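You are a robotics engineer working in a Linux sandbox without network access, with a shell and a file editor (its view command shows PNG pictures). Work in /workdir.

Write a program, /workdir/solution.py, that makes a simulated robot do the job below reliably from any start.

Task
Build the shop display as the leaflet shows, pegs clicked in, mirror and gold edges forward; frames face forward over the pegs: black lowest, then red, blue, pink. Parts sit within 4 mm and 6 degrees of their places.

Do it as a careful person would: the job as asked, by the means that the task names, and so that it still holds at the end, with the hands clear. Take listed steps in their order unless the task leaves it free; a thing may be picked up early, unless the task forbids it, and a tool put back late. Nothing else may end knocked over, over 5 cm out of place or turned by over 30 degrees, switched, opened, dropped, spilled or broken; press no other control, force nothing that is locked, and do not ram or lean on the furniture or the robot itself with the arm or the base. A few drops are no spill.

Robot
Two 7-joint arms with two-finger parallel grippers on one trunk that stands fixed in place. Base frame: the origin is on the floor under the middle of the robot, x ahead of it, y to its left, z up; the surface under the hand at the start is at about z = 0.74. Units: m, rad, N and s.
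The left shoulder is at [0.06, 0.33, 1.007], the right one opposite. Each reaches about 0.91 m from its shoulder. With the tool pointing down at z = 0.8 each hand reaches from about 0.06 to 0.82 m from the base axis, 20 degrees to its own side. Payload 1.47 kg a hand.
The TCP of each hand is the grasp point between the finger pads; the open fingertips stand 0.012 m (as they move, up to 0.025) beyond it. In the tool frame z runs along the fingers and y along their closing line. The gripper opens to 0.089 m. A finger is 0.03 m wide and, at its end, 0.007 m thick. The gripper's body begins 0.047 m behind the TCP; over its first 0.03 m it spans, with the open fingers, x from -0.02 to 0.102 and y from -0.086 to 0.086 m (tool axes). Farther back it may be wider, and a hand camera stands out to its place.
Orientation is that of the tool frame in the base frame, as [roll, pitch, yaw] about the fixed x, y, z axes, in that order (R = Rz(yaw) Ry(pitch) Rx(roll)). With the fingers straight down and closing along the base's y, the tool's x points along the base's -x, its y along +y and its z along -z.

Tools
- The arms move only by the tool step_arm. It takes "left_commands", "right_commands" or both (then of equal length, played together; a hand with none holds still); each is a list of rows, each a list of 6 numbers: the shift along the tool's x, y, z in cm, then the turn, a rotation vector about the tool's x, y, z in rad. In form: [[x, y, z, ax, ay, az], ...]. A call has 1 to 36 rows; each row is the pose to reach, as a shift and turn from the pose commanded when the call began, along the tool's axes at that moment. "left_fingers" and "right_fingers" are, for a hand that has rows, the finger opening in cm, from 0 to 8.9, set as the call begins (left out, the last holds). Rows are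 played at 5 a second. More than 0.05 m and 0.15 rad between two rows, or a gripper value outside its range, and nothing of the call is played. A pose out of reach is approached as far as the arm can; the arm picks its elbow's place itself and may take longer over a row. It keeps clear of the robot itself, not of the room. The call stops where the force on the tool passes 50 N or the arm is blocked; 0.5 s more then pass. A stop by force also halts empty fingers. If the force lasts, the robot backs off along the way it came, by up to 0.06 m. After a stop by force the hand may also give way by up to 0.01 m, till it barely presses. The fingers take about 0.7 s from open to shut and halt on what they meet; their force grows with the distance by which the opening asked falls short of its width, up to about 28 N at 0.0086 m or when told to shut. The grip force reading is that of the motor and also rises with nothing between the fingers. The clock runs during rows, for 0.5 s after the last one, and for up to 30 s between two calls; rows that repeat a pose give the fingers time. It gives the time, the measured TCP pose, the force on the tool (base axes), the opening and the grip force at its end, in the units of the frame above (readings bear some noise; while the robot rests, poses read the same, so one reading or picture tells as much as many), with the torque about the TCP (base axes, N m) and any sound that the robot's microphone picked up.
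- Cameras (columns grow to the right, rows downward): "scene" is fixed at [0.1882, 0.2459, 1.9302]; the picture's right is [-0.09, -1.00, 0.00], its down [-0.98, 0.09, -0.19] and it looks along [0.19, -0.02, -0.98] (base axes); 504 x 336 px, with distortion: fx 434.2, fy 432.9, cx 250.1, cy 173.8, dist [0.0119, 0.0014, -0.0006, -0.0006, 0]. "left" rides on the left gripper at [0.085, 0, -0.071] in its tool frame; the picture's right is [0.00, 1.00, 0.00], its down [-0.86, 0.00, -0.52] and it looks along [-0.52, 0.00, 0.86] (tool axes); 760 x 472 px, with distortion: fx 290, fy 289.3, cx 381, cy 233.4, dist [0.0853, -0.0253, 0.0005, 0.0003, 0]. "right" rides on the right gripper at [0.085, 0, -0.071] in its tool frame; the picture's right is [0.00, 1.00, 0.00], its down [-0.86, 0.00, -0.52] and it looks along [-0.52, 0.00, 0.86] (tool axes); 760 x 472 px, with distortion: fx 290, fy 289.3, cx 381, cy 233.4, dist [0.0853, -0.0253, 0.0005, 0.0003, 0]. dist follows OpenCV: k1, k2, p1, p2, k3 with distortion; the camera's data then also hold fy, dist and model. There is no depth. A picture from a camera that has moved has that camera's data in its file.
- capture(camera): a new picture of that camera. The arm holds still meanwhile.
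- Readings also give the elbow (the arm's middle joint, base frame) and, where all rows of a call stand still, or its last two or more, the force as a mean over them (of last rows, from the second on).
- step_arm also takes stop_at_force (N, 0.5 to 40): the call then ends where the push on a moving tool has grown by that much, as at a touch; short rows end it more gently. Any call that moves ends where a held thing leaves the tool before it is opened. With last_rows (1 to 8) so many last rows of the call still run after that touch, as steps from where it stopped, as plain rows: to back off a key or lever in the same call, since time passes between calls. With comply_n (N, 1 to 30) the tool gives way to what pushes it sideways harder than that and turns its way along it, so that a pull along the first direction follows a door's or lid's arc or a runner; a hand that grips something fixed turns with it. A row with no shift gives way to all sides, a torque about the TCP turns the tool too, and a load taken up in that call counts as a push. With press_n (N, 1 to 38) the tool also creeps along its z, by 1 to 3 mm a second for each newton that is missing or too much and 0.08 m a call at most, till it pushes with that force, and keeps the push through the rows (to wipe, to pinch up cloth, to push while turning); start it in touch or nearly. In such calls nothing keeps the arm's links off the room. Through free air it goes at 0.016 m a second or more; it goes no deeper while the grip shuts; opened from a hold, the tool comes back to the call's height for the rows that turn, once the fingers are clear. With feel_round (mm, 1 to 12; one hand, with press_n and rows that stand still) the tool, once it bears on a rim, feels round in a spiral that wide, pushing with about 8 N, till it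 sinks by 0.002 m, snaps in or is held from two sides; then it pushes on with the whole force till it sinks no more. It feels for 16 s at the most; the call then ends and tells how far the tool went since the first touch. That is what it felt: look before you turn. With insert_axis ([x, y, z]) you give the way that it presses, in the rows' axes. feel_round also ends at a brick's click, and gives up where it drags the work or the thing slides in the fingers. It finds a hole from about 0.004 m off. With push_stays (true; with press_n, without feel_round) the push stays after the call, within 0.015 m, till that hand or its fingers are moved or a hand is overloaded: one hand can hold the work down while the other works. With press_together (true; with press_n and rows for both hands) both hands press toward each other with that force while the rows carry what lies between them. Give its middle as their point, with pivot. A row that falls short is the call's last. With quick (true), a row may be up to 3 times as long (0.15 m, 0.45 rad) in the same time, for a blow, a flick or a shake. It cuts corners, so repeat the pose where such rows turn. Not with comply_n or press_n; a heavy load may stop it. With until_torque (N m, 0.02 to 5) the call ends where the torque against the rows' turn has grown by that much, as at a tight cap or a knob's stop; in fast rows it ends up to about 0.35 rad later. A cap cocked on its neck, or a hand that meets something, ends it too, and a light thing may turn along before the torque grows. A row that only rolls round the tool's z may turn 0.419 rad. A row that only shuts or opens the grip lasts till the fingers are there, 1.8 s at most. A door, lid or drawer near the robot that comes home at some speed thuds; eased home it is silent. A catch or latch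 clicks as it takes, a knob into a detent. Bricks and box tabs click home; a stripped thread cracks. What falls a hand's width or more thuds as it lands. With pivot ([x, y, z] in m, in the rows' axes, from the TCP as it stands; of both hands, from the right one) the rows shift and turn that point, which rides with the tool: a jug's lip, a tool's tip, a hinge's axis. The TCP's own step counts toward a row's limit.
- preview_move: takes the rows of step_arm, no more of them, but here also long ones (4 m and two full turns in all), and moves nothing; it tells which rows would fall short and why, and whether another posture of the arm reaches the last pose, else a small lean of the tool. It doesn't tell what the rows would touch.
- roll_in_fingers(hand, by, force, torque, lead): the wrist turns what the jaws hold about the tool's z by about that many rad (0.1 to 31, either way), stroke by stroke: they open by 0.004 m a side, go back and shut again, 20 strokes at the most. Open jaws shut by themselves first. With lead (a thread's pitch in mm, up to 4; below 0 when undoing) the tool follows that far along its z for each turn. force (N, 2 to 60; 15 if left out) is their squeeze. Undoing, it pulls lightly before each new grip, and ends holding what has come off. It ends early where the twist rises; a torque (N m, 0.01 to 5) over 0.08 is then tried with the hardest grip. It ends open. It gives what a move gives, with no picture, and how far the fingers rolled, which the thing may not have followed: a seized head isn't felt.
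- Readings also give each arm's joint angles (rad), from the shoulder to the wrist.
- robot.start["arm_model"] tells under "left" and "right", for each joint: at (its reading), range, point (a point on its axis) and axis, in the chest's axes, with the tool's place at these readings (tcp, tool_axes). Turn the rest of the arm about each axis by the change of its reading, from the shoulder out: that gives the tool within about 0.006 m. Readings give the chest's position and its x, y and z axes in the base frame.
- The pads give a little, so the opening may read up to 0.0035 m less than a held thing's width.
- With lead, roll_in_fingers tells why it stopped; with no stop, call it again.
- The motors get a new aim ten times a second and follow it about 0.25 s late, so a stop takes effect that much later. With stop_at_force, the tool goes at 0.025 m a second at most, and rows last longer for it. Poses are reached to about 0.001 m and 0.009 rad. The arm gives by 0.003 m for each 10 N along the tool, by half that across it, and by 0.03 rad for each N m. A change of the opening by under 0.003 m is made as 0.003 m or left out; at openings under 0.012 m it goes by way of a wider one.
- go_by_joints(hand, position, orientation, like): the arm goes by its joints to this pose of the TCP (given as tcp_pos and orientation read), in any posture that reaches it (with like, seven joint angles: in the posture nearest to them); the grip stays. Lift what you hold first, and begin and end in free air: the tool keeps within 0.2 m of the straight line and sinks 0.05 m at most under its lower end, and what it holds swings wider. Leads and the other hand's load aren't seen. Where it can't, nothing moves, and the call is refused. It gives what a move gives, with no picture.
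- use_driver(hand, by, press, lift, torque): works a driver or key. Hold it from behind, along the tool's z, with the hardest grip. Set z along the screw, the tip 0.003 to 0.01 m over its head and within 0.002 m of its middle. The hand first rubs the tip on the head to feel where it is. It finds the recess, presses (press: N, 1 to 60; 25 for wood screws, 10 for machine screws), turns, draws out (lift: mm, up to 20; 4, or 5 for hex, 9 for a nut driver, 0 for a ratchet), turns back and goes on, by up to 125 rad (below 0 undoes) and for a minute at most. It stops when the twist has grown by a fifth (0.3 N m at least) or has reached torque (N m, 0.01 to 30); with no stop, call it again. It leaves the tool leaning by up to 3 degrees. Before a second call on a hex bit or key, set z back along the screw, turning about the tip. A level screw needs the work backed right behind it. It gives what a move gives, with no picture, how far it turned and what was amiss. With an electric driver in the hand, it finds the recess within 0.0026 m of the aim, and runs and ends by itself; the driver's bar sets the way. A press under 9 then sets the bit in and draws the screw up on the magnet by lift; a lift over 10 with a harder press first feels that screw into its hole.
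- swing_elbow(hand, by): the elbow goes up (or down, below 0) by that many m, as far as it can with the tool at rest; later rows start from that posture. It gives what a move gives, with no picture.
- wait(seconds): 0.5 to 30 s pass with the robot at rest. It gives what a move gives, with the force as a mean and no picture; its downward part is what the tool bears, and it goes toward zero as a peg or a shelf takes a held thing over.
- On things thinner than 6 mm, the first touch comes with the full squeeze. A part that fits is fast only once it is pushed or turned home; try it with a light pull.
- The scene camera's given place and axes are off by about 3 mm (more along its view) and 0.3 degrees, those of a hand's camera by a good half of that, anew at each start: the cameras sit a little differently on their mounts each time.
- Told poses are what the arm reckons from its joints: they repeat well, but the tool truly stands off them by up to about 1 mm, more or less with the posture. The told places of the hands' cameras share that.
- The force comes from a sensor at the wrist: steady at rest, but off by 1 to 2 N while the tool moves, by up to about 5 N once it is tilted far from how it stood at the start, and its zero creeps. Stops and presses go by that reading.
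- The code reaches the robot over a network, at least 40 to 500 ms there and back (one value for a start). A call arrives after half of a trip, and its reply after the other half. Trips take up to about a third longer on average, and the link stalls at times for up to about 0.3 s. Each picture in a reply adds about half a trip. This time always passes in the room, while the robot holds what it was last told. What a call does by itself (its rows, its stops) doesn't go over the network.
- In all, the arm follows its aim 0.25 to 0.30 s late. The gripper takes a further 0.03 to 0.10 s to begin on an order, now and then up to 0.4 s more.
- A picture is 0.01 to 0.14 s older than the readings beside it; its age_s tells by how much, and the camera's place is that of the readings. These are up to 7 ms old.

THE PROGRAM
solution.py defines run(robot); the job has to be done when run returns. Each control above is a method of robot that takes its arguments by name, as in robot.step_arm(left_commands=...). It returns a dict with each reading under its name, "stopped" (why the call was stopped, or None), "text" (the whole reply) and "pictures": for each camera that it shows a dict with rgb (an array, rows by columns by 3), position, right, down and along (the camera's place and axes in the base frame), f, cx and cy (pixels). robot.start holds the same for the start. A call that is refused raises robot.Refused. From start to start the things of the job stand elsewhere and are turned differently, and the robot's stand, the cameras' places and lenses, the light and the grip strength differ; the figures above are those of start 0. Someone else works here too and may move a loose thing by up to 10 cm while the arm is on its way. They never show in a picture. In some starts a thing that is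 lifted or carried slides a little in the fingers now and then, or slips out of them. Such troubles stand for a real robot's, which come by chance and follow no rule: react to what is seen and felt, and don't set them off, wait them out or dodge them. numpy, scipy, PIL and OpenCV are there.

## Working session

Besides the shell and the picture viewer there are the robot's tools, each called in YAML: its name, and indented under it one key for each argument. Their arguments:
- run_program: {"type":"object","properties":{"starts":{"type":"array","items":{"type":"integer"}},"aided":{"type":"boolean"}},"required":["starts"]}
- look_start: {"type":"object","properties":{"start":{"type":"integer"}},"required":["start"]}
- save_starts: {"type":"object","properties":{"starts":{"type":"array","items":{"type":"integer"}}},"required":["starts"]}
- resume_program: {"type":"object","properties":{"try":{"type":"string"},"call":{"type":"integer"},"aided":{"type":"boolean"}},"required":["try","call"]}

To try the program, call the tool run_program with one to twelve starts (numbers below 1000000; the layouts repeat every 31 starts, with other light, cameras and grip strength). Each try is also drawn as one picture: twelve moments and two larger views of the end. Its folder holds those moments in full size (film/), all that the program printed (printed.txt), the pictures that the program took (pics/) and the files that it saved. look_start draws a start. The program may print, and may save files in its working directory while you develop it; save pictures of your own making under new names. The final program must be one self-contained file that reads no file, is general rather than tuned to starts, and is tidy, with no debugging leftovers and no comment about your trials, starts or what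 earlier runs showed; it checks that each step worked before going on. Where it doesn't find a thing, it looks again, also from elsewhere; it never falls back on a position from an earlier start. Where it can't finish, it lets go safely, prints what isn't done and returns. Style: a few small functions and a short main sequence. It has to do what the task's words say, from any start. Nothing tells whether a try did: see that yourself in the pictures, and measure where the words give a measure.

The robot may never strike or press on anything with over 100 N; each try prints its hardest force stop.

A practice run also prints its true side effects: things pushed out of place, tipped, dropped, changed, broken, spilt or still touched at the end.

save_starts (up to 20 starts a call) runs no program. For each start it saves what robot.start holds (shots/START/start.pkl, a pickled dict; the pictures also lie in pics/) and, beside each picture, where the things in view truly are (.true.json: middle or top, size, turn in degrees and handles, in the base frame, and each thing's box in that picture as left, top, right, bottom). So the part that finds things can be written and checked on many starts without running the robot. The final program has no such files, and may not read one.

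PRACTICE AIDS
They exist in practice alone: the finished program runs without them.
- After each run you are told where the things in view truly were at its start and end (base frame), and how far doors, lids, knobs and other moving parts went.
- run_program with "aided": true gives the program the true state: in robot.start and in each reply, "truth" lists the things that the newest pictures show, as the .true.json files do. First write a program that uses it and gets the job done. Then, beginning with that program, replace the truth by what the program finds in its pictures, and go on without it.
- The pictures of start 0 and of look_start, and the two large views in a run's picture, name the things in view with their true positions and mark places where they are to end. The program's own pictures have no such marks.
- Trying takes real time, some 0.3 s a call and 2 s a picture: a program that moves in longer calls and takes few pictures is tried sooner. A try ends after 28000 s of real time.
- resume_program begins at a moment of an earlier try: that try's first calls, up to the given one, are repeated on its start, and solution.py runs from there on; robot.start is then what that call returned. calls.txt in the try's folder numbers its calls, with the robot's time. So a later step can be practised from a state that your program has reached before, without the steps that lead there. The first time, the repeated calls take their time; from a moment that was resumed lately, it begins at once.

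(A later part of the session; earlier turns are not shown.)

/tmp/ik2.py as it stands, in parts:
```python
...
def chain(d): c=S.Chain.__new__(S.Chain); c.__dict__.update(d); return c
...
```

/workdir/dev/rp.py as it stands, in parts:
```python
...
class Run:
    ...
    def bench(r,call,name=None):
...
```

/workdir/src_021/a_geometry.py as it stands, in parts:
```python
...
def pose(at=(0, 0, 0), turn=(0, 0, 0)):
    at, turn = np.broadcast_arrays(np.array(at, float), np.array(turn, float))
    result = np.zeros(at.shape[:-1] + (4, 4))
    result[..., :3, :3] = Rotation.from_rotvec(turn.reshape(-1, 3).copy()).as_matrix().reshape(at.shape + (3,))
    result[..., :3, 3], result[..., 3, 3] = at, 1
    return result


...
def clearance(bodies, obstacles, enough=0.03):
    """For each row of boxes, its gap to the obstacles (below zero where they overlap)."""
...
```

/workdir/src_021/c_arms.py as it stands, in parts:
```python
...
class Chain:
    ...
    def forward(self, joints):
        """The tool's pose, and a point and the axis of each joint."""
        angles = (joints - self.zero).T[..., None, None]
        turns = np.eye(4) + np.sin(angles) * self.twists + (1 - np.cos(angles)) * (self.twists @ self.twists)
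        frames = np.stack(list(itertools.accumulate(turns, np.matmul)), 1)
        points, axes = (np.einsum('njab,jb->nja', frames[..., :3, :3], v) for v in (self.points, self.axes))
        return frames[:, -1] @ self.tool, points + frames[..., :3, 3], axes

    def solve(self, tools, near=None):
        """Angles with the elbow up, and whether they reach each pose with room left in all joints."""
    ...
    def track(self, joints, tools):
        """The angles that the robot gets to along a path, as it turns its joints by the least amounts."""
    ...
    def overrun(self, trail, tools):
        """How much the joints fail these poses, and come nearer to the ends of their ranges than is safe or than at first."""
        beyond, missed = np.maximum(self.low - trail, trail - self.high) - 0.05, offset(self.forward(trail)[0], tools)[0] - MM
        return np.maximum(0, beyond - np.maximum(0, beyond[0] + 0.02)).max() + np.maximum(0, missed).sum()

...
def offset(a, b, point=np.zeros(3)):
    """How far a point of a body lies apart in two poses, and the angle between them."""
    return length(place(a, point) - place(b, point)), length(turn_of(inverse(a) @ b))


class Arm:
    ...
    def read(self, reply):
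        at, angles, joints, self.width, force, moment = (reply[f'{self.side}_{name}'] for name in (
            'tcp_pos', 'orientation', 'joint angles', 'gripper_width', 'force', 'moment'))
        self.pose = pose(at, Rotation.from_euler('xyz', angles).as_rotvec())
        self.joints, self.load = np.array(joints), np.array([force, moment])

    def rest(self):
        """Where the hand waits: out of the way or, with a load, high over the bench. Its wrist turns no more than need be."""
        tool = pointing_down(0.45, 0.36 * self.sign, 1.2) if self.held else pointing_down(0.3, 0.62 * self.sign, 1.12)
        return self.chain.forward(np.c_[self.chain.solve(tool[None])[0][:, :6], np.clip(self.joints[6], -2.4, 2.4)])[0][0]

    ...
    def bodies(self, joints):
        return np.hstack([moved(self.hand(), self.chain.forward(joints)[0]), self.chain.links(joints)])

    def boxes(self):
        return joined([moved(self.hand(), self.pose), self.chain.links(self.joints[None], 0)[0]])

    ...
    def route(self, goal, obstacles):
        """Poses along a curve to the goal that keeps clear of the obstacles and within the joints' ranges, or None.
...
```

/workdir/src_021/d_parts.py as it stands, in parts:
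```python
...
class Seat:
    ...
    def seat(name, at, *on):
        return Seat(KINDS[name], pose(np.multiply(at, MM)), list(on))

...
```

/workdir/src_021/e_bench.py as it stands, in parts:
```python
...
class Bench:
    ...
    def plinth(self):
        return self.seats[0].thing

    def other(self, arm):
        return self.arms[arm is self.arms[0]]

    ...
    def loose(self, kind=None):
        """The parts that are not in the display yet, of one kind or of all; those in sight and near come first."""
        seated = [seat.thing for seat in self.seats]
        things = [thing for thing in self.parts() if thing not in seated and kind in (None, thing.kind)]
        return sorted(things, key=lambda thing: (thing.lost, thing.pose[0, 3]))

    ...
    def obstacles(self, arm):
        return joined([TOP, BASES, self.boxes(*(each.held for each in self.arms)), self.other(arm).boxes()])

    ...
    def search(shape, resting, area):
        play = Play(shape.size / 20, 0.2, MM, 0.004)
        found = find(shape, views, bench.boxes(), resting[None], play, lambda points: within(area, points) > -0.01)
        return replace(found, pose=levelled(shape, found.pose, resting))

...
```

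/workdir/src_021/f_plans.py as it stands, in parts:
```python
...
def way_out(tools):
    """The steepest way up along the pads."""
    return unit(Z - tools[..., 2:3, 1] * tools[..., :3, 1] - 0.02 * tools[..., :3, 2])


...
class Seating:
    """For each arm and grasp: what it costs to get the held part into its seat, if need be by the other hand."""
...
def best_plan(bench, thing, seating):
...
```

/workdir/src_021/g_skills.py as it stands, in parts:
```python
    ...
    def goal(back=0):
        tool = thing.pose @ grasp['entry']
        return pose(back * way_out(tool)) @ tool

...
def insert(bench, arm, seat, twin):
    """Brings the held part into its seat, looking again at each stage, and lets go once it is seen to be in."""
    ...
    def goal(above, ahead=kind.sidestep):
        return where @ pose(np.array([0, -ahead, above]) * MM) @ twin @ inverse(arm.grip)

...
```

```bash
cd /workdir && python dev/lg.py 021_5 180 231 | cut -c1-200
```

```text
180  confirm seat shelf (0 73 126) shelf@(653 201 868)
180   sits_right seat shelf (0 73 126) shelf@(653 201 868)
180     track plinth@(580 202 750) 0.004 0.69 of 158 moved (0.1 0.2 0.1) (0 0 0) = 1 (580 202 740) yaw -90.3 tilt 0 | e-t (-1.9 1.0 0.1) yaw -90 tilt 0
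180     fit share 0.48 of 74 moved (0.1 0.2 -0.2) (0 0 -0.1) = (653 202 866) yaw -90.4 tilt 0.0
180    0.81 of 70 moved (0.2 -0.9 0.7) (0 0.3 -0.1)
180    misfit 0.48 (1.5 -0.2 0.3) (-0.1 0 0.2) = 1 (653 200 866) yaw -90.2 tilt 0.2 | e-t (-1.1 0.2 0.7) yaw -90 tilt 0
180 bring seat peg (0 -88 42)
180  best_plan peg@(400 202 746) = plan 10.2 right grasp at(0 0 -6) z(0.00 -1.00 0.00) x(0.00 00 -1.00) w13 > left grasp at(0 0 15) z(0.00 00 -1.00) x(0.00 -1.00 0.00) w13 cpu 2.1
180  take_hold peg@(400 202 746) right grasp at(0 0 -6) z(0.00 -1.00 0.00) x(0.00 00 -1.00) w13
180   park left
180    move left (300 620 1120) yaw -33.2 tilt 180.0 step l n=19  -> (299.9 619.9 1119.9) F(0.3 0 0.2) w55.6 
181    straighten left
182     go_b l n=0  -> (299.3 619.9 1119.5) F(0.4 0.2 0.3) w55.6
182   move right (401 185 816) yaw -87.2 tilt 180 0.025 step r n=28 fingers=2.5 -> (401.1 186.5 817.0) F(-0.3 -0.3 0.2) w24.8 
184   track peg@(400 202 746) 0.68 of 127 moved (1.3 0.2 0) (-0.3 0 -2.5) = 1 (402 192 746) yaw -179.6 tilt 90 | e-t (0.4 0.3 0.3) yaw 91.0 tilt 90
185   step r n=13 saf=6 -> (400.9 185.4 765.8) F(-0.3 0.2 0.2) w24.8
186   track peg@(401 202 746) 0.45 of 109 moved (-0.2 -0.3 0) (-0.2 0.1 -0.4) = 1 (401 192 746) yaw 180 tilt 90 | e-t (0.2 0 0.3) yaw 91.0 tilt 90
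186   close_on right peg@(401 202 746) step r n=2 fingers=0 -> (400.9 185.3 765.9) F(-0.4 0.1 0.2) w12.7 step r n=6  -> (401.9 185.3 806.4) F(-0.1 -0.1 -0.1) w12.7
188  hand_over plan 10.2 right grasp at(0 0 -6) z(0.00 -1.00 0.00) x(0.00 00 -1.00) w13 > left grasp at(0 0 15) z(0.00 00 -1.00) x(0.00 -1.00 0.00) w13
188   park left
188   move right (605 -224 829) yaw -90.9 tilt 129.6 step r n=18  -> (605.7 -223.8 827.6) F(0 0.1 0.5) w12.7 
189   take_over right left grasp at(0 0 15) z(0.00 00 -1.00) x(0.00 -1.00 0.00) w13
189    track_held right
190     fit share 0.33 of 85 moved (0.2 0 0.2) (0 0.1 0)
190     fit share 0.34 of 85 moved (0.2 0.4 0.4) (-0.3 0 0) =  (605 -205 820) yaw -177.1 tilt 39.7 | e-t (0.6 -0.1 -0.9) yaw -83.0 tilt 40
190    move left (605 -161 873) yaw 95.5 tilt 140.3 0.025 step l n=27 fingers=2.5 -> (605.3 -160.6 872.9) F(0.2 -0.3 0.3) w25.6  step r n=2 fingers=0 -> (606.0 -223.9 827.7) F(-0.2 -0.2 0.1) w12.7
193    0.54 of 98 moved (-0.6 0.2 -1.1) (-0.5 0.2 0.0)
193    reach_in right left
194     step l n=7 saf=5 -> (603.9 -179.8 850.2) F(0.2 0 0.3) w25.6
195     step l n=8 saf=3 -> (605.1 -183.4 844.0) F(0.3 0.4 1.0) M(0.00 0.01 08) w25.6 STOP8 touch (hand on the other arm)
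196     step l n=1 saf=8 -> (604.1 -184.1 843.6) F(0.6 0.7 0.1) w25.6 = 1
196    close_on left peg@(604 -199 826) step l n=2 fingers=0 -> (604.3 -183.7 844.5) F(0.6 0.7 0.7) w12.7
197   let_go right step r n=2 fingers=2.0 -> (606.3 -224.8 826.7) F(-0.7 -0.3 -0.3) w19.2 step r n=5  -> (609.8 -263.1 859.4) F(0 -0.1 0.1) w19.2 step l n=2 fingers=0 -> (604.2 -184.0 844.3) F(0.3 0.1
200  insert left seat peg (0 -88 42) (0 0 0) yaw 60 tilt 0.0
200   park right
200    move right (300 -620 1120) yaw -78.5 tilt 180.0 step r n=17  -> (301.8 -621.4 1118.2) F(-0.1 -0.2 0.2) w19.2 
201    straighten right
202     go_b r n=0  -> (302.1 -621.4 1118.5) F(-0.1 -0.2 -0.2) w19.2
202   move left (492 203 847) yaw -120.3 tilt 180.0 step l n=35  -> (491.9 202.1 846.1) F(0.3 0.1 0.2) w12.7 
203   track_held left
204    fit share 0.41 of 78 moved (0 0 -0.1) (0 0 0.0)
204    fit share 0.40 of 78 moved (0.3 0.6 -0.7) (0 0 0) =  (492 202 812) yaw -30.3 tilt 0.1 | e-t (-1.2 -0.1 -1.4) yaw 61.0 tilt 0
204    track plinth@(580 202 750) 0.004 0.62 of 162 moved (0 0.1 -1.1) (0 0 0.1) = 1 (580 202 739) yaw -90.1 tilt 0 | e-t (-1.8 1.1 -1.1) yaw -90 tilt 0
204    fit share 0.66 of 85 moved (0 -0.1 0.0) (0 0 0.0) = (492 202 781) yaw -90.1 tilt 0.0
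204   misfit 9.79 (0.2 -0.4 31.3) (-0.1 -0.1 -0.1)
205   step l n=6 saf=5 -> (492.3 202.3 825.3) F(0.5 0.2 0.5) w12.7
205   track_held left 0
206    fit share 0.42 of 78 moved (-0.1 0 -0.1) (0 0 0)
206    fit share 0.42 of 80 moved (0.2 0.4 -0.6) (0 0 0.0) =  (492 202 791) yaw -30.2 tilt 0.4 | e-t (-0.7 0.3 -1.3) yaw 61.0 tilt 1
206    track plinth@(580 202 749) 0.004 0.61 of 128 moved (0.2 -0.3 -1.1) (0 -0.1 -0.2) = 1 (581 202 739) yaw -90.3 tilt 0.1 | e-t (-1.5 0.8 -1.1) yaw -90 tilt 0
206    fit share 0.62 of 68 moved (-0.2 -0.1 0) (0 0 0.1) = (492 202 781) yaw -90.2 tilt 0.1
206   misfit 3.29 (-0.2 0 10.5) (0.2 0.3 0.0)
206   work_in left peg (492 202 815) yaw -120.2 tilt 180 0.0018
207    step l n=12 saf=3.5 -> (492.8 203.0 820.0) F(0.5 -0.1 0.6) M(0.02 0.08 0.00) w12.7 STOP9 touch
208    step l n=13 saf=3.5 -> (491.2 200.3 820.2) F(0.4 -0.1 0.3) M(0.02 0.05 0.00) w12.7 STOP11 touch
209    step l n=14 saf=3.5 -> (493.5 203.5 820.1) F(0.3 0.1 0.5) M(02 0.04 01) w12.7 STOP12 touch
210    step l n=12 saf=3.5 -> (492.6 202.6 820.1) F(0.5 0 0.6) M(0.00 0.08 01) w12.7 STOP10 touch
210    feel_round left 5
211     step l n=5 press_n=5 feel_round=3 -> (492.4 202.7 816.8) F(-0.3 -0.8 1.8) M(0.04 0.04 01) w12.7 STOP5 it sank and bears again, or is held from two sides
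211    bear left 16
212     step l n=3  -> (492.9 201.7 816.4) F(-4.3 -0.2 12.5) w12.7
213     step l n=1  -> (493.0 201.6 816.3) F(-6.3 0.6 17.0) w12.7
214     step l n=1  -> (492.9 201.6 816.3) F(-3.7 0.2 15.6) w12.7
215     step l n=1  -> (492.7 201.7 816.3) F(-0.4 -0.4 13.7) w12.7
215    bear left 1
216     step l n=2  -> (491.2 202.3 816.7) F(2.5 -1.3 4.6) w12.7
217     step l n=1  -> (491.3 202.2 816.7) F(1.7 -0.9 3.1) w12.7
218     step l n=1  -> (491.3 202.1 816.8) F(3.1 -0.9 1.7) w12.7
219     step l n=1  -> (491.3 201.9 816.7) F(2.3 0.4 2.6) w12.7
219   track_held left 0
220    fit share 0.42 of 70 moved (0.1 -0.1 0) (0 0 0.0)
220    fit share 0.42 of 70 moved (0.1 0.1 -0.2) (-0.1 0 0.0) =  (491 202 783) yaw -30.2 tilt 0.5 | e-t (-0.7 -0.4 -0.9) yaw 61.0 tilt 0
220    track plinth@(581 202 749) 0.004 0.60 of 115 moved (-0.2 0 -1.1) (0 -0.1 0) = 1 (580 202 739) yaw -90.4 tilt 0.1 | e-t (-1.6 0.8 -1.1) yaw -90 tilt 0
220    fit share 0.61 of 53 moved (-0.2 0.1 0) (0 0 0.1) = (492 202 781) yaw -90.3 tilt 0.1
220   misfit 0.70 (0.8 -0.9 1.9) (0.1 -0.4 0.1)
220   let_go left step l n=2 fingers=2.0 -> (490.3 201.5 815.9) F(0.2 -0.1 -0.1) w19.6 step l n=5  -> (490.7 202.3 866.1) F(0.6 -0.1 0.1) w19.6
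222  click_in left
223   step l n=6 fingers=0 -> (491.8 201.8 835.1) F(0.7 0 -0.1) w0.0
224   step l n=7 saf=4 -> (491.6 202.0 828.7) F(0.5 -0.2 1.1) M(04 0.05 01) w0 STOP7 touch
224   bear left 15
225    step l n=3  -> (492.7 201.6 828.3) F(-1.7 1.2 11.4) w0.0
226    step l n=1  -> (493.0 201.5 828.2) F(-2.6 1.5 13.5) w0.0
227    step l n=1  -> (492.8 201.5 828.2) F(-1.9 1.6 14.5) w0.0
228    step l n=1  -> (492.5 201.7 828.2) F(-0.9 0.6 13.7) w0.0
228   bear left 25
229    step l n=2  -> (492.6 201.4 827.1) F(-4.2 1.4 21.8) SNAP w0.0
230   step l n=5 fingers=3.0 -> (490.8 201.6 868.1) F(0.1 -0.1 0.1) w30.0 = 1
230 bring seat peg (0 -38 70)
230  best_plan peg@(458 -101 746) = plan 10.2 right grasp at(0 0 -6) z(0.00 -1.00 0.00) x(0.00 00 -1.00) w13 > left grasp at(0 0 15) z(0.00 00 -1.00) x(0.00 -1.00 0.00) w13 cpu 1.7
230  take_hold peg@(458 -101 746) right grasp at(0 0 -6) z(0.00 -1.00 0.00) x(0.00 00 -1.00) w13
230   park left
230    move left (300 620 1120) yaw -76.2 tilt 180.0 step l n=17  -> (298.1 620 1119.3) F(0.2 0 -0.1) w30 
231   move right (456 -84 816) yaw 98.2 tilt 180 0.025
```

```bash
cd /workdir && cat > dev/ins.py <<'E'
# insertion statistics
import sys,re,collections,glob
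out=collections.defaultdict(list)
for f in sorted(glob.glob(f'/workdir/runs/{sys.argv[1]}_start*/log.txt'),key=lambda f:int(f.split('start')[1].split('/')[0])):
    s=f.split('start')[1].split('/')[0]; L=open(f).read().split('\n'); k=0
    for k,l in enumerate(L):
        m=re.match(r'\s*\d+ #(\d+)\s+work_in \w+ (.*?) \((\S+) (\S+) (\S+)\)',l)
        if not m: continue
        d=len(l[12:])-len(l[12:].lstrip()); z0=float(m[5]); txt=''; j=k+1; ctx=''
        while j<len(L) and L[j] and len(L[j][12:])-len(L[j][12:].lstrip())>d:
            x=L[j]; z=re.search(r'-> \(\S+ \S+ (\S+)\)',x)
            if z and 'stop_at_force' in x: txt+=f' {float(z[1])-z0:.0f}'
            if z and 'feel_round' in x: txt+=f' F{float(z[1])-z0:.0f}'
            if 'SNAP' in x: txt+='*'
            j+=1
        res=''
        for x in L[j:j+30]:
            if 'misfit' in x: res+=' m'+x.split('misfit')[1].split()[0]
            if 'let_go' in x: break
            if 'move ' in x and 'look_at' not in ''.join(L[j:j+30]): res+=' retry'; break
        out[re.sub(r'\w+ frame','frame',m[2])].append(f'{s}#{m[1]}:{txt}{res}')
for k,v in out.items():
    if len(sys.argv)<3 or k.split()[-1] in sys.argv[2:]: print('==',k); print(' | '.join(v))
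E
python dev/ins.py 021
```

```text
== side panel
0#30: 9 -0 m0.23 | 0#57: 9 5 m1.56 | 0#74: 2 m0.37 | 1#30: 0 m0.14 | 1#56: 10 10 11 8 F-1 m0.44 | 3#58: 0 m0.24 | 3#84: -1 m0.26 | 4#29: 0 m0.11 | 4#166: 7 8 10 7 F-1 m0.78 | 5#46: 11 1 m0.44 | 5#73: 0 m0.41 | 8#28: 8 -0 m0.25 | 8#52: 0 m0.13 | 9#28: -0 m0.23 | 9#54: 0 m0.14 | 13#71: 8 0 m0.39 | 13#96: 11 11 10 13 F0 m0.28 | 17#28: 0 m0.22 | 17#54: 1 m0.20 | 18#30: 10 -0 m0.43 | 18#57: 0 m0.28 | 21#28: 10 5 m1.28 | 21#47: 7 10 7 6 m1.25 | 21#67: 10 9 9 7 F-2 m0.69 | 21#97: -0 m0.29 | 22#29: 8 6 m0.97 | 22#54: 9 10 5 m0.79 | 22#117: 6 m0.64
== shelf
0#99: 4 5 5 0 m0.44 | 0#125: 3 5 5 0 m0.22 | 0#149: -1 m0.29 | 0#169: 3 3 3 2 m0.29 | 1#86: 3 5 3 4 F-0 m0.45 | 1#109: -0 m0.26 | 1#129: 3 m0.24 | 1#150: 2 m0.32 | 3#120: 3 4 5 -0 m0.36 | 3#168: 3 m0.29 | 3#195: -1 m0.20 | 3#218: 0 m0.23 | 4#196: 0 m0.14 | 4#216: 0 m0.16 | 4#236: 0 m0.17 | 4#258: -0 m0.12 | 5#98: 2 m0.37 | 5#125: 0 m0.26 | 5#147: 2 m0.27 | 5#170: 0 m0.14 | 8#89: 4 5 5 0 m0.54 | 8#115: 4 6 6 1 m0.40 | 8#140: 5 6 6 1 m0.24 | 8#166: 2 m0.38 | 9#80: 3 5 5 0 m0.32 | 9#103: 3 m0.28 | 9#127: 0 m0.26 | 9#150: -0 m0.33 | 13#137: 3 4 3 3 F-2 m0.31 | 13#164: 3 5 5 0 m0.37 | 13#190: 3 1 m0.34 | 13#214: 4 5 6 -0 m0.26 | 17#80: 4 6 6 1 m0.40 | 17#106: 2 m0.29 | 17#129: 3 4 4 -0 m0.25 | 17#152: 1 m0.30 | 18#83: 4 6 6 1 m0.27 | 18#108: -0 m0.24 | 18#128: 0 m0.24 | 18#149: -0 m0.26 | 21#118: 3 5 5 3 F-1 m0.36 | 21#147: 2 m0.28 | 21#168: 3 m0.28 | 21#189: 2 m0.16 | 22#140: -0 m0.37 | 22#159: -1 m0.23 | 22#180: 0 m0.19 | 22#200: -1 m0.17
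== peg
0#210: 2 m0.78 | 0#256: 1 m0.40 | 0#305: 5 2* | 0#357: 4 4 1* | 1#183: 3 m0.83 | 1#243: 1 m0.61 | 1#289: 7 7 4 4 F4 m1.26 | 1#351: 5 4 1* | 3#269: 2 m0.39 | 3#317: 4 5 5 2* | 3#404: 1 m0.13 | 3#450: 1 m0.42 | 4#294: 5 5 2 m0.68 | 4#344: 3 m0.80 | 4#422: 0 m0.45 | 4#465: 2 m0.60 | 5#206: 5 5 5 5 F2 m0.70 | 5#255: 5 5 2 m0.59 | 5#304: 2 m0.75 | 5#366: 4 8 6 4 F4 m1.23 | 8#202: 2 m0.58 | 8#264: 3 1 m0.42 | 8#311: 6 6 3 3 m0.95 | 8#375: 2 m0.58 | 9#187: 1 m0.31 | 9#233: 2 m0.45 | 9#283: 1 m0.28 | 9#342: 0 m0.15 | 13#260: 1* | 13#297: 6 6 3 m0.69 | 13#364: 1* | 17#192: 2* | 17#231: 2 m0.44 | 17#278: 6 5 5 5 F2* | 17#320: -2 m2.28 | 17#338: -2 m1.85 | 17#360: -1 m4.54 | 17#379: -1 m4.44 | 17#398: -1 m4.31 | 17#460: 1 m0.13 | 18#203: 5 5 2 m0.54 | 18#250: 2 m0.60 | 18#297: 2 m0.36 | 18#344: 1 m0.26 | 21#226: 7 7 7 7 F4 m1.39 | 21#241: 6 5 2* | 21#277: 1 m0.37 | 21#343: 1* | 21#378: 4 6 4 4 F4 m0.93 | 22#233: 5 5 2 m0.86 | 22#316: -2 m0.83 | 22#445: 10 10 10 10 F10 m3.26 m3.26 | 22#458: 12 12 12 12 F7 m2.19 | 22#478: 2 m0.70
== mirror
0#379: 14 5 m0.97 | 1#373: -0 m0.14 | 3#480: -0 m0.13 | 4#495: -0 m0.35 | 5#400: -1 m0.68 | 8#405: -0 m0.22 | 9#372: -1 m0.48 | 13#424: -0 m0.14 | 17#496: -1 m0.43 | 18#374: -2 m0.45 | 21#417: 6 m0.73
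== header
0#411: -1 m0.17 | 1#398: -0 m0.26 | 3#517: 14 14 14 14 F4 m4.06 | 3#540: 0 m0.35 | 4#518: -0 | 5#426: -1 m0.13 | 8#445: 0 m0.26 | 9#398: -0 m0.49 | 13#448: 0 m0.15 | 17#521: 0 m0.15 | 18#399: 1 m0.16 | 21#444: -0 m0.23
== name plate
0#434: 5 m1.27 | 0#449: 4 m1.22 | 0#465: 5 m1.38 | 0#485: 0 m0.19 | 1#419: 6 8 6 1 m0.66 | 3#565: 3 | 5#448: 4 m1.09 | 5#466: 3 m0.83 | 8#467: 2 m0.47 | 9#421: 2 m0.56 | 13#471: 1 m0.27 | 17#542: 6 8 2 m0.69 | 18#419: 6 7 8 1 m0.57 | 21#487: 6 9 7 4 m1.15 | 21#509: 6 10 9 5 m1.54 | 21#530: 6 8 4 m1.46 | 21#554: 6 9 8 6 F3 m1.07 | 21#578: 5 m1.12 | 21#615: 14 7 8 10 F5 m1.80
== frame
0#513: -0 m0.15 | 0#533: 1 m0.36 | 0#617: 2 m0.74 | 1#446: 0 m0.33 | 1#464: 1 m0.24 | 1#482: 0 m0.17 | 1#503: -0 m0.14 | 5#492: 1 m0.33 | 5#510: 0 m0.09 | 5#531: 0 m0.25 | 5#550: 0 m0.27 | 8#494: 2 m0.60 | 8#515: -0 m0.18 | 8#534: 0 m0.38 | 8#553: 1 m0.10 | 9#445: 1 m0.23 | 9#465: 1 m0.25 | 9#484: 0 m0.26 | 9#503: 0 m0.23 | 13#495: 1 m0.32 | 13#515: 1 m0.33 | 13#534: 0 m0.23 | 13#552: -1 m0.32 | 17#568: 0 m0.20 | 17#586: 1 m0.33 | 17#604: 0 m0.25 | 17#623: 0 m0.13 | 18#448: -0 m0.29 | 18#466: 0 m0.37 | 18#484: 0 m0.23 | 18#502: 2 m0.68
```

```bash
cd /workdir && for s in 0 3 4 9 13 18 21 22; do grep -n -B3 'found no way' runs/021_start$s/log.txt | grep -v '^--' | sed -E 's/^[0-9]+[-:]//; s/ +/ /g; s/; the commanded.*q\(/ q(/' | grep -v -E 'fit share|picture' | cut -c1-230 | head -8 | sed "s/^/$s:/"; done
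```

```text
0: 1195 #626 step l n=20 -> (300.0 619.5 1120.9) F(0.6 0.9 -0.5) w22.9 q(0.83 -1.03 -0.88 1.85 -0.79 1.96 -0.70)
0: 1195 #626 straighten left
0: 1195 #626 move right (401 -192 824) yaw 66.4 tilt 105.0 0.0245
0: 1195 #626 TROUBLE the right hand found no way
0: 1195 #626 park right
0: 1195 #626 move right (401 -192 824) yaw 66.4 tilt 105.0 0.0245
0: 1195 #626 TROUBLE the right hand found no way
0: 1195 #626 park left
3: 420 #146 step l n=26 -> (341.6 -96.7 1417.7) F(-0.4 0.7 0.1) w0.0 q(0.44 0.68 0.31 0.93 1.98 2.16 1.15)
3: 424 #147 step l n=26 -> (11.8 98.7 1586.5) F(0.0 0.5 -0.1) w0.0 left hand out of reach, approached as far as the arm can: row 14 (row 14: the arm would meet the robot's body; short by 0.007 m and 0.017 rad) q(0.45 0.19 0.87 1.05 
3: 426 #148 step l n=6 -> (153.9 167.1 1629.3) F(-0.5 0.5 -0.1) w0.0 
3: 426 #148 TROUBLE the left hand found no way
4: 472 #155 take_hold side panel@(506 433 823) left grasp at(0 20 78) z(0.00 -0.00 -1.00) x(0.00 -1.00 0.00) w5
4: 472 #155 park right
4: 472 #155 move left (522 461 872) yaw -171.7 tilt 153.4 0.017
4: 472 #155 TROUBLE the left hand found no way
4: 472 #155 move left (300 620 1120) yaw 18.7 tilt 180.0
4: 476 #156 step l n=12 -> (300.0 620.2 1120.3) F(0.0 -0.3 -0.7) w29.3 q(0.43 -0.66 -0.88 1.90 -0.50 1.69 -0.07)
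4: 476 #156 move left (522 461 872) yaw -171.7 tilt 153.4 0.017
4: 476 #156 TROUBLE the left hand found no way
9: 875 #393 park left
9: 875 #393 straighten right
9: 875 #393 move right (610 207 1044) yaw 90.0 tilt 135.0
9: 875 #393 TROUBLE the right hand found no way
13: 81 #26 step l n=7 -> (580.3 304.2 871.4) F(0.3 -0.1 -0.3) M(0.01 0.04 0.00) w0.0 stopped in row 1 (left hand): the held thing left the tool q(0.39 0.12 -0.33 2.36 0.23 0.29 -0.26)
13: 83 #27 wait r n=0 seconds=1 -> (300.3 -619.9 1120.2) F(0.0 0.1 0.1) w88.8 
13: 83 #28 step l n=1 -> (580.2 304.3 868.0) F(0.4 -0.2 -0.4) w0.0 
13: 83 #28 TROUBLE the left hand found no way
18: 954 #443 park left
18: 954 #443 straighten right
18: 954 #443 move right (479 241 871) yaw 89.9 tilt 145.0
18: 954 #443 TROUBLE the right hand found no way
21: 881 #464 step r n=7 -> (530.7 -71.4 837.5) F(-0.2 0.5 0.4) M(-0.09 -0.02 0.01) w0.0 stopped in row 1 (right hand): the held thing left the tool q(0.78 0.39 -0.30 1.94 0.16 0.83 0.43)
21: 883 #465 wait r n=0 seconds=1 -> (530.7 -71.4 837.5) F(-0.1 0.5 0.3) w0.0 
21: 884 #466 step r n=1 -> (528.7 -69.8 836.7) F(0.0 0.4 0.4) w0.0 
21: 884 #466 TROUBLE the right hand found no way
21: 1042 #542 move left (300 620 1120) yaw 31.7 tilt 180.0
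21: 1045 #543 step l n=30 -> (138.9 68.9 923.6) F(2.2 -2.2 -1.7) w19.0 left hand out of reach, approached as far as the arm can: row 3 (row 3: the arm would meet the robot's body; short by 0.01 m and 0.017 rad) q(0.52 -0.75 1.20 2.58
21: 1046 #544 step l n=3 -> (226.7 59.4 903.3) F(2.0 -2.4 -1.9) w19.0 
21: 1046 #544 TROUBLE the left hand found no way
22: 102 #42 take_hold side panel@(524 361 819) left grasp at(0 20 78) z(0.00 0.37 -0.93) x(0.00 -0.93 -0.37) w5
22: 102 #42 park right
22: 102 #42 move left (539 360 878) yaw 173.9 tilt 158.0 0.017
22: 102 #42 TROUBLE the left hand found no way
22: 102 #42 move left (300 620 1120) yaw 55.5 tilt 180.0
22: 105 #43 step l n=12 -> (299.4 620.4 1121.0) F(0.2 -0.2 -0.3) w12.0 q(0.21 -0.54 -0.78 1.92 -0.37 1.62 0.46)
22: 105 #43 move left (539 360 878) yaw 173.9 tilt 158.0 0.017
22: 105 #43 TROUBLE the left hand found no way
```

```bash
cd /workdir && cat > /tmp/raw.sh <<'E'
#!/bin/bash
awk -v a=$2 -v b=$3 '{c=substr($2,2)+0; if(c>=a&&c<=b)print}' /workdir/runs/${1/_/_start}/log.txt | grep -v -E 'picture|seat_pose' | sed -E 's/^ *[0-9]+ #//; s/ +/ /g; s/; the commanded.*q\(/ q(/; s/-0\.0+ /0 /g' | cut -c1-${4:-220}
E
chmod +x /tmp/raw.sh; /tmp/raw.sh 021_3 135 158 330
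```

```text
135 confirm seat shelf (0 -77 42) shelf@(566 139 784)
135 sits_right seat shelf (0 -77 42) shelf@(566 139 784)
135 track plinth@(645 140 750) 0.004
135 refit share 0.58 of 112 moved (-0.3 -0.6 -0.3) (0 0.0 -0.3) cpu 0.1
135 = 1 (644 139 740) yaw -89.2 tilt 0.0 | est-true (-0.7 0.3 -0.3) yaw -89.0 tilt 0
135 fit share 0.48 of 57 moved (0.0 0.0 -0.0) (0 0.0 -0.0) cpu 0.0
135 = (567 138 782) yaw -89.2 tilt 0.0 
135 refit share 0.80 of 86 moved (-0.1 -0.1 0.2) (0.4 0.1 -0.1) cpu 0.0
135 misfit 0.31 (-0.2 -1.0 0.2) (0.3 0.3 -0.1)
135 = 1 (566 139 782) yaw -89.3 tilt 0.4 | est-true (-0.7 -0.5 0.3) yaw -89.0 tilt 0
135 bring seat shelf (0 -27 70)
135 best_plan shelf@(565 500 754)
135 = plan 0.0 left grasp at(0 0 2) z(0.00 0.00 -1.00) x(-1.00 0.00 -0.00) w48 cpu 0.1
135 take_hold shelf@(565 500 754) left grasp at(0 0 2) z(0.00 0.00 -1.00) x(-1.00 0.00 -0.00) w48
135 park right
135 move left (565 500 818) yaw 81.3 tilt 180.0 0.062
136 step l n=15 -> (564.8 500.9 817.7) F(0.5 0.4 0.0) w55.1 q(0.50 0.62 -0.93 1.94 0.64 0.90 0.67)
137 step l n=2 fingers=6.2 -> (564.8 500.8 817.9) F(0.4 0.4 0.2) w61.9 
138 track shelf@(565 500 754)
138 refit share 0.81 of 92 moved (0.3 0.1 -0.3) (0.1 0 -0.1) cpu 0.1
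138 = 1 (566 501 752) yaw -98.9 tilt 0.1 | est-true (-0.4 -0.5 0.2) yaw -99.0 tilt 0
138 track shelf@(643 489 754)
138 refit share 0.57 of 70 moved (-1.2 -0.2 -0.1) (0 0 -0.0) cpu 0.1
138 = 1 (642 489 752) yaw -98.8 tilt 0.0 | est-true (-2.0 -0.4 0.4) yaw -99.0 tilt 0
139 step l n=11 stop_at_force=6 -> (566.2 500.0 767.5) F(0.1 0.5 -0.1) w62.4 
140 track shelf@(566 501 754)
140 refit share 0.75 of 92 moved (0.4 0.2 -0.3) (0.1 0.0 -0.0) cpu 0.1
140 = 1 (566 501 751) yaw -98.9 tilt 0.1 | est-true (0.0 -0.3 -0.1) yaw -99.0 tilt 0
140 close_on left shelf@(566 501 754)
141 step l n=2 fingers=0.0 -> (566.0 499.8 767.7) F(0.5 0.5 -0.1) w47.6 
142 step l n=6 -> (566.0 499.5 800.6) F(0.2 0.3 -0.4) M(-0.04 0.04 0.00) w18.5 stopped in row 6 (left hand): the held thing left the tool; the commanded pose is now the measured one
143 wait r n=0 seconds=1 -> (299.9 -620.0 1119.9) F(0.3 0.4 0.8) w88.9 
143 TROUBLE the shelf slipped out of the fingers
143 empty_hands 
143 seek shelf@(566 501 743)
143 look_at 0.312
143 park right
143 move left (614 489 978) yaw 90.2 tilt 162.1
144 step l n=9 -> (614.4 489.1 977.8) F(0.3 0.4 -0.3) w0.0 q(0.49 0.76 -1.06 1.29 0.35 1.53 1.10)
145 look_at 0.312
145 park right
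145 move left (480 369 919) yaw 27.3 tilt 126.3
146 step l n=26 -> (341.6 -96.7 1417.7) F(-0.4 0.7 0.1) w0.0 q(0.44 0.68 0.31 0.93 1.98 2.16 1.15)
147 step l n=26 -> (11.8 98.7 1586.5) F(0.0 0.5 -0.1) w0.0 left hand out of reach, approached as far as the arm can: row 14 (row 14: the arm would meet the robot's body; short by 0.007 m and 0.017 rad) q(0.45 0.19 0.87 1.05 2.17 2.37 1.41)
148 step l n=6 -> (153.9 167.1 1629.3) F(-0.5 0.5 -0.1) w0.0 
148 TROUBLE the left hand found no way
148 park left
148 move left (300 620 1120) yaw 111.0 tilt 180.0
149 step l n=19 -> (282.6 5.2 1351.3) F(0.3 0.7 0.0) w0.0 q(-0.03 -0.14 0.32 1.44 1.17 2.05 1.42)
150 step l n=19 -> (298.6 619.4 1120.3) F(0.5 0.5 0.0) w0.0 q(-0.62 -0.34 -0.21 1.93 -0.07 1.54 1.12)
150 straighten left
151 go_b l n=0 -> (299.7 619.2 1120.4) F(0.2 0.5 0.0) w0.0 
151 move left (480 369 919) yaw 27.3 tilt 126.3
152 step l n=17 -> (479.8 369.2 919.3) F(0.2 0.6 0.0) w0.0 q(0.45 -0.22 -0.21 2.63 -1.39 0.90 1.93)
153 find share 0.83 of 216 cpu 0.3
153 look_at 0.243
153 park right
153 move left (514 451 898) yaw 85.2 tilt 151.2
154 step l n=12 -> (513.8 451.5 898.7) F(0.3 0.2 0.0) w0.0 q(0.29 -0.09 -0.47 2.46 -0.82 0.52 1.92)
155 look_at 0.243
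155 park right
155 move left (628 407 859) yaw 63.8 tilt 129.1
156 step l n=11 -> (628.4 406.6 859.0) F(0.0 0.3 -0.2) w0.0 q(0.33 0.98 -0.36 1.07 -0.39 1.68 1.45)
157 track shelf@(565 501 754)
157 refit share 0.68 of 160 moved (-0.4 0.2 0.4) (-0.3 0.6 0.1) cpu 0.2
157 = 1 (565 501 752) yaw -98.8 tilt 0.5 | est-true (-1.1 0.0 0.3) yaw -99.0 tilt 0
157 bring seat shelf (0 -27 70)
157 best_plan shelf@(565 501 754)
157 = plan 0.0 left grasp at(0 0 2) z(0.00 0.00 -1.00) x(-1.00 0.00 -0.00) w48 cpu 0.1
157 take_hold shelf@(565 501 754) left grasp at(0 0 2) z(0.00 0.00 -1.00) x(-1.00 0.00 -0.00) w48
157 park right
157 move left (565 501 818) yaw 81.2 tilt 179.5 0.062
158 step l n=13 -> (565.2 501.0 818.0) F(0.4 0.5 0.3) w0.0 q(-0.14 0.41 -0.20 1.96 0.12 0.78 1.01)
```

```bash
cd /workdir && cat > /tmp/a.py <<'E'
import sys; sys.path.insert(0,'/workdir/dev'); from rp import *
r=Run('021_3'); B=r.bench(143); a=B.arms[0]; print(a.chain.low,a.chain.high, B.arms[1].chain.low,B.arms[1].chain.high)
q=np.array([0.45,-0.22,-0.21,2.63,-1.39,0.90,1.93]); T=a.chain.forward(q[None])[0]; print(T[0,:3,3]); print(a.chain.solve(T))
import glob
for side,k in (('l',0),('r',1)):
    Q=np.array([list(map(float,m.split())) for f in glob.glob('/workdir/runs/021_*/log.txt') for l in open(f) if f'step {side} ' in l for m in re.findall(r' q\((.*?)\)',l)])
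    print(side,len(Q)); print(np.percentile(Q,[0,1,5,50,95,99,100],axis=0))
    arm=B.arms[k]; N,ok=arm.chain.solve(arm.chain.forward(Q)[0]); print('nominal',ok.mean()); print(np.percentile(N[ok],[0,1,5,50,95,99,100],axis=0))
print(a.chain.points,a.chain.axes,a.chain.zero)
E
OMP_NUM_THREADS=1 python /tmp/a.py
```

```text
[-2.9  -1.87 -2.9   0.5  -2.9  -1.51 -2.83] [2.9  1.91 2.9  3.01 2.9  2.96 2.83] [-2.9  -1.87 -2.9   0.5  -2.9  -1.51 -2.83] [2.9  1.91 2.9  3.01 2.9  2.96 2.83]
[0.48 0.37 0.92]
(array([[ 0.76, -0.25, -0.51,  2.63, -1.43,  0.97,  1.94]]), array([ True]))
l 679
[[-0.68 -1.12 -2.45  0.56 -1.99 -0.47 -2.87]
 [-0.32 -0.82 -1.9   0.8  -1.02  0.27 -2.52]
 [-0.14 -0.69 -1.15  1.08 -0.62  0.39 -2.22]
 [ 0.46  0.17 -0.46  1.92  0.04  1.06  0.17]
 [ 1.35  0.93  0.26  2.55  1.02  1.76  2.09]
 [ 1.83  1.1   0.62  2.69  1.54  2.07  2.45]
 [ 2.41  1.27  1.77  2.81  2.17  2.44  2.8 ]]
nominal 1.0
[[-0.25 -1.28 -2.04  0.6  -1.51 -0.38 -2.66]
 [-0.11 -0.79 -1.85  0.81 -0.93  0.28 -2.47]
 [ 0.11 -0.65 -1.06  1.08 -0.64  0.39 -2.24]
 [ 0.79  0.14 -0.62  1.92  0.04  1.06  0.24]
 [ 1.49  0.84 -0.28  2.56  1.    1.66  2.24]
 [ 1.63  1.05 -0.04  2.69  1.47  2.08  2.5 ]
 [ 2.32  1.26  1.11  2.82  2.57  2.44  2.77]]
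r 543
[[-0.62 -1.72 -2.62  0.74 -1.95 -0.36 -3.  ]
 [-0.34 -1.   -2.41  0.92 -1.25  0.11 -2.69]
 [-0.03 -0.73 -1.88  1.1  -0.7   0.48 -2.29]
 [ 0.73  0.36 -0.52  1.9   0.07  1.13  0.33]
 [ 1.95  0.92  0.13  2.38  1.28  1.73  2.15]
 [ 2.76  1.08  0.4   2.5   1.68  1.95  2.46]
 [ 2.94  1.27  0.55  2.9   1.91  2.08  2.77]]
nominal 1.0
[[-0.24 -1.14 -2.17  0.74 -1.69 -0.36 -2.69]
 [ 0.05 -0.91 -2.04  0.92 -1.31  0.34 -2.5 ]
 [ 0.22 -0.57 -0.83  1.11 -0.51  0.56 -2.29]
 [ 0.84  0.31 -0.5   1.91  0.19  1.13  0.35]
 [ 1.5   0.85 -0.29  2.38  1.27  1.64  2.26]
 [ 1.8   1.01 -0.13  2.5   1.68  1.86  2.46]
 [ 2.04  1.15  0.49  2.9   2.83  2.04  2.7 ]]
[[0.06 0.33 1.01]
 [0.06 0.33 1.01]
 [0.   0.43 1.28]
 [0.04 0.4  1.3 ]
 [0.31 0.18 1.32]
 [0.31 0.18 1.32]
 [0.37 0.13 1.22]] [[ 0.    0.   -1.  ]
 [ 0.87  0.48  0.  ]
 [ 0.19 -0.34 -0.92]
 [ 0.64  0.76 -0.15]
 [-0.74  0.66  0.15]
 [ 0.66  0.75 -0.  ]
 [ 0.   -0.    1.  ]] [ 1.07 -0.4  -0.39  2.1  -0.15  1.42 -2.42]
```

```bash
cd /workdir && cat > /tmp/a.py <<'E'
import sys; sys.path.insert(0,'/workdir/dev'); from rp import *
def why(arm,goal,obs):
    last,ok=arm.chain.solve(goal[None]); print('  from',arm.joints,'to',last[0],ok, 'room',S.clearance(arm.bodies(np.r_[[arm.joints],last]),obs)*1000)
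    J=np.linspace(arm.joints,last[0],30); P=arm.chain.forward(J)[0]; real=arm.chain.track(arm.joints,P)
    print('  real end',real[-1],'missed',S.offset(arm.chain.forward(real)[0],P)[0].max()*1000,'over',arm.chain.overrun(real,P),'room',S.clearance(arm.bodies(real[-1:]),obs)*1000)
    t=time.time(); p=arm.route(goal,obs); print('  route',None if p is None else len(p),time.time()-t)
for run,call in (('021_0',626),('021_4',155),('021_22',42)):
    r=Run(run); B=r.bench(call,'bring'); seat=next(s for s in B.seats if not s.thing); th=B.loose(seat.kind)[0]
    p=S.best_plan(B,th,S.Seating(B,seat,B.plinth.pose,B.boxes(th))); arm=p.first.arm; tool=th.pose@p.first.grasp['entry']; goal=S.pose(0.05*S.way_out(tool))@tool
    print(run,p.cost,arm.side,goal[:3,3],goal[:3,2],arm.width); o=B.other(arm); o.aim=o.pose=o.rest(); o.joints=o.chain.solve(o.aim[None])[0][0]
    why(arm,goal,B.obstacles(arm))
r=Run('021_3'); B=r.bench(143); a=B.arms[0]; a.joints=np.array([0.49,0.76,-1.06,1.29,0.35,1.53,1.10]); a.aim=a.pose=a.chain.forward(a.joints[None])[0][0]
why(a,a.chain.forward(np.array([[0.45,-0.22,-0.21,2.63,-1.39,0.90,1.93]]))[0][0],B.obstacles(a))
E
OMP_NUM_THREADS=1 python /tmp/a.py; /tmp/raw.sh 021_9 385 396 | grep -E 'step|plan|move|go_b'; /tmp/raw.sh 021_18 435 446 | grep -E 'step|plan|move |go_b'
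```

```text
021_0 4.285944047749584 right [ 0.4  -0.19  0.82] [ 0.39  0.89 -0.26] 0.0541
  from [ 0.33 -0.6  -0.84  1.91 -0.43  1.66  1.52] to [ 1.37 -1.26 -1.83  2.85  0.76  0.14 -2.51] [ True] room [30.    9.23]
  real end [ 1.05 -1.81 -2.27  2.77 -1.33  0.47 -1.03] missed 2.8451240357794733e-06 over 0.0 room [-16.23]
  route None 2.8847944736480713
021_4 0.0 left [0.52 0.46 0.87] [ 0.07 -0.44 -0.89] 0.0293
  from [ 0.87  0.35 -1.2   1.71  0.25  1.35 -0.17] to [ 1.58 -0.61 -1.91  2.05 -0.15  0.97  3.01] [False] room [30.   12.12]
  real end [ 0.61  0.66 -1.28  1.97  1.03  1.45  2.2 ] missed 5.752139097348891e-06 over 0.0 room [12.12]
  route None 0.012375354766845703
021_22 1.5746506301312069 left [0.54 0.36 0.88] [ 0.37 -0.04 -0.93] 0.012
  from [ 0.65 -0.3  -0.92  2.33  0.41  1.17  0.47] to [ 0.89 -0.04 -0.96  2.5   0.12  0.29  2.85] [False] room [30.   3.5]
  real end [ 0.48 -0.03 -0.55  2.5   0.18  0.29  2.81] missed 2.232884828701631e-07 over 0.0 room [3.5]
  route None 0.009485006332397461
  from [ 0.49  0.76 -1.06  1.29  0.35  1.53  1.1 ] to [ 0.76 -0.25 -0.51  2.63 -1.43  0.97  1.94] [ True] room [30. 30.]
  real end [ 2.05  0.82 -1.83  2.75 -0.31  0.25  1.22] missed 3.762536181080549e-07 over 0.0 room [-14.96]
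  route 77 0.27020788192749023
385 refit share 0.68 of 352 moved (0.2 -0.2 0.1) (0 0 -0.2) cpu 0.2
385 fit share 0.42 of 70 moved (0.1 -0.5 -0.0) (0.0 0.0 0.0) cpu 0.0
385 refit share 0.55 of 135 moved (0.4 -1.3 2.0) (-0.2 -0.5 -0.2) cpu 0.1
385 best_plan header@(751 -85 760)
385 = plan 1.8 right grasp at(0 0 30) z(0.71 0.00 -0.71) x(0.71 0.00 0.71) w12 cpu 0.2
385 move left (300 620 1120) yaw -108.9 tilt 180.0
386 step l n=19 -> (299.2 620.2 1119.3) F(0.7 -0.3 -0.3) w10.8 q(0.02 -0.46 -0.68 1.93 -0.28 1.58 -2.50)
386 move right (747 -91 832) yaw 55.0 tilt 135.0 0.024
387 step r n=25 -> (744.5 -89.6 829.6) F(-0.1 0.8 -0.2) w19.6 q(2.66 -1.09 -2.21 1.61 -0.52 0.24 -0.61)
388 step r n=2 fingers=2.4 -> (744.4 -89.7 829.8) F(0.0 1.1 -0.2) w23.6 
389 refit share 0.85 of 24 moved (-0.6 -0.4 -0.0) (0 0.0 -0.2) cpu 0.1
390 step r n=11 stop_at_force=6 -> (745.8 -90.4 781.7) F(0.1 1.2 0.0) w23.6 
391 refit share 0.82 of 20 moved (-0.1 0.1 -0.0) (0 0.0 0.1) cpu 0.1
392 step r n=2 fingers=0.0 -> (746.0 -90.5 782.3) F(0.3 1.8 0.3) w12.1 
393 step r n=6 -> (746.6 -90.0 822.1) F(0.0 0.5 -0.5) w12.1 
393 move right (610 207 1044) yaw 90.0 tilt 135.0
393 move right (450 -360 1200) yaw 43.9 tilt 180.0
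394 step r n=21 -> (451.7 -359.1 1201.7) F(-0.3 0.9 0.0) w12.1 q(1.17 -0.38 -0.90 1.55 -0.31 1.83 -0.56)
394 move right (610 207 1044) yaw 90.0 tilt 135.0
395 step r n=19 -> (607.5 207.2 1041.5) F(0.0 0.8 -0.5) w12.1 q(0.91 0.81 -0.57 0.98 1.17 1.18 -1.34)
396 fit share 0.64 of 12 moved (-0.1 -0.4 -0.2) (0 0 -0.0) cpu 0.0
396 fit share 0.70 of 12 moved (-0.1 -0.4 -1.2) (-0.1 -0.1 -0.0) cpu 0.0
396 refit share 0.75 of 138 moved (-0.5 -1.3 -0.1) (0.0 0 -0.1) cpu 0.1
396 fit share 0.00 of 0 moved (0.0 0.0 0.0) (0 0 -0.0) cpu 0.0
435 best_plan black frame@(584 -119 763)
435 = plan -0.3 right grasp at(54 4 24) z(-0.57 0.00 -0.82) x(-0.82 0.00 0.57) w16 cpu 0.1
435 move left (300 620 1120) yaw 26.7 tilt 180.0
436 step l n=14 -> (299.0 620.6 1120.5) F(-0.3 -0.4 -0.1) w10.8 q(0.15 -0.50 -0.75 1.92 -0.34 1.61 -0.08)
436 move right (552 -170 832) yaw 62.8 tilt 145.0 0.0265
437 step r n=25 -> (551.2 -169.6 830.0) F(-0.1 0.3 0.1) w19.7 q(2.10 -0.68 -1.96 2.37 -0.37 0.20 -0.79)
438 step r n=2 fingers=2.6 -> (551.4 -169.8 830.3) F(-0.3 0.3 0.1) w26.5 
440 step r n=11 stop_at_force=6 -> (553.3 -166.7 782.3) F(0.0 0.5 0.3) w26.5 
442 step r n=2 fingers=0.0 -> (553.0 -166.8 782.3) F(-0.2 0.6 0.3) w16.5 
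443 step r n=6 -> (553.1 -166.7 822.2) F(-0.1 0.5 -0.1) w16.5 
443 move right (479 241 871) yaw 89.9 tilt 145.0
443 move right (450 -360 1200) yaw 51.2 tilt 180.0
444 step r n=15 -> (451.8 -358.7 1201.3) F(0.0 0.5 -0.2) w16.5 q(1.19 -0.39 -0.92 1.54 -0.32 1.83 -0.67)
444 move right (479 241 871) yaw 89.9 tilt 145.0
445 step r n=21 -> (477.2 239.9 869.5) F(-0.3 0.2 -0.1) w16.5 q(1.29 0.73 -0.56 1.55 1.19 0.77 -1.47)
```

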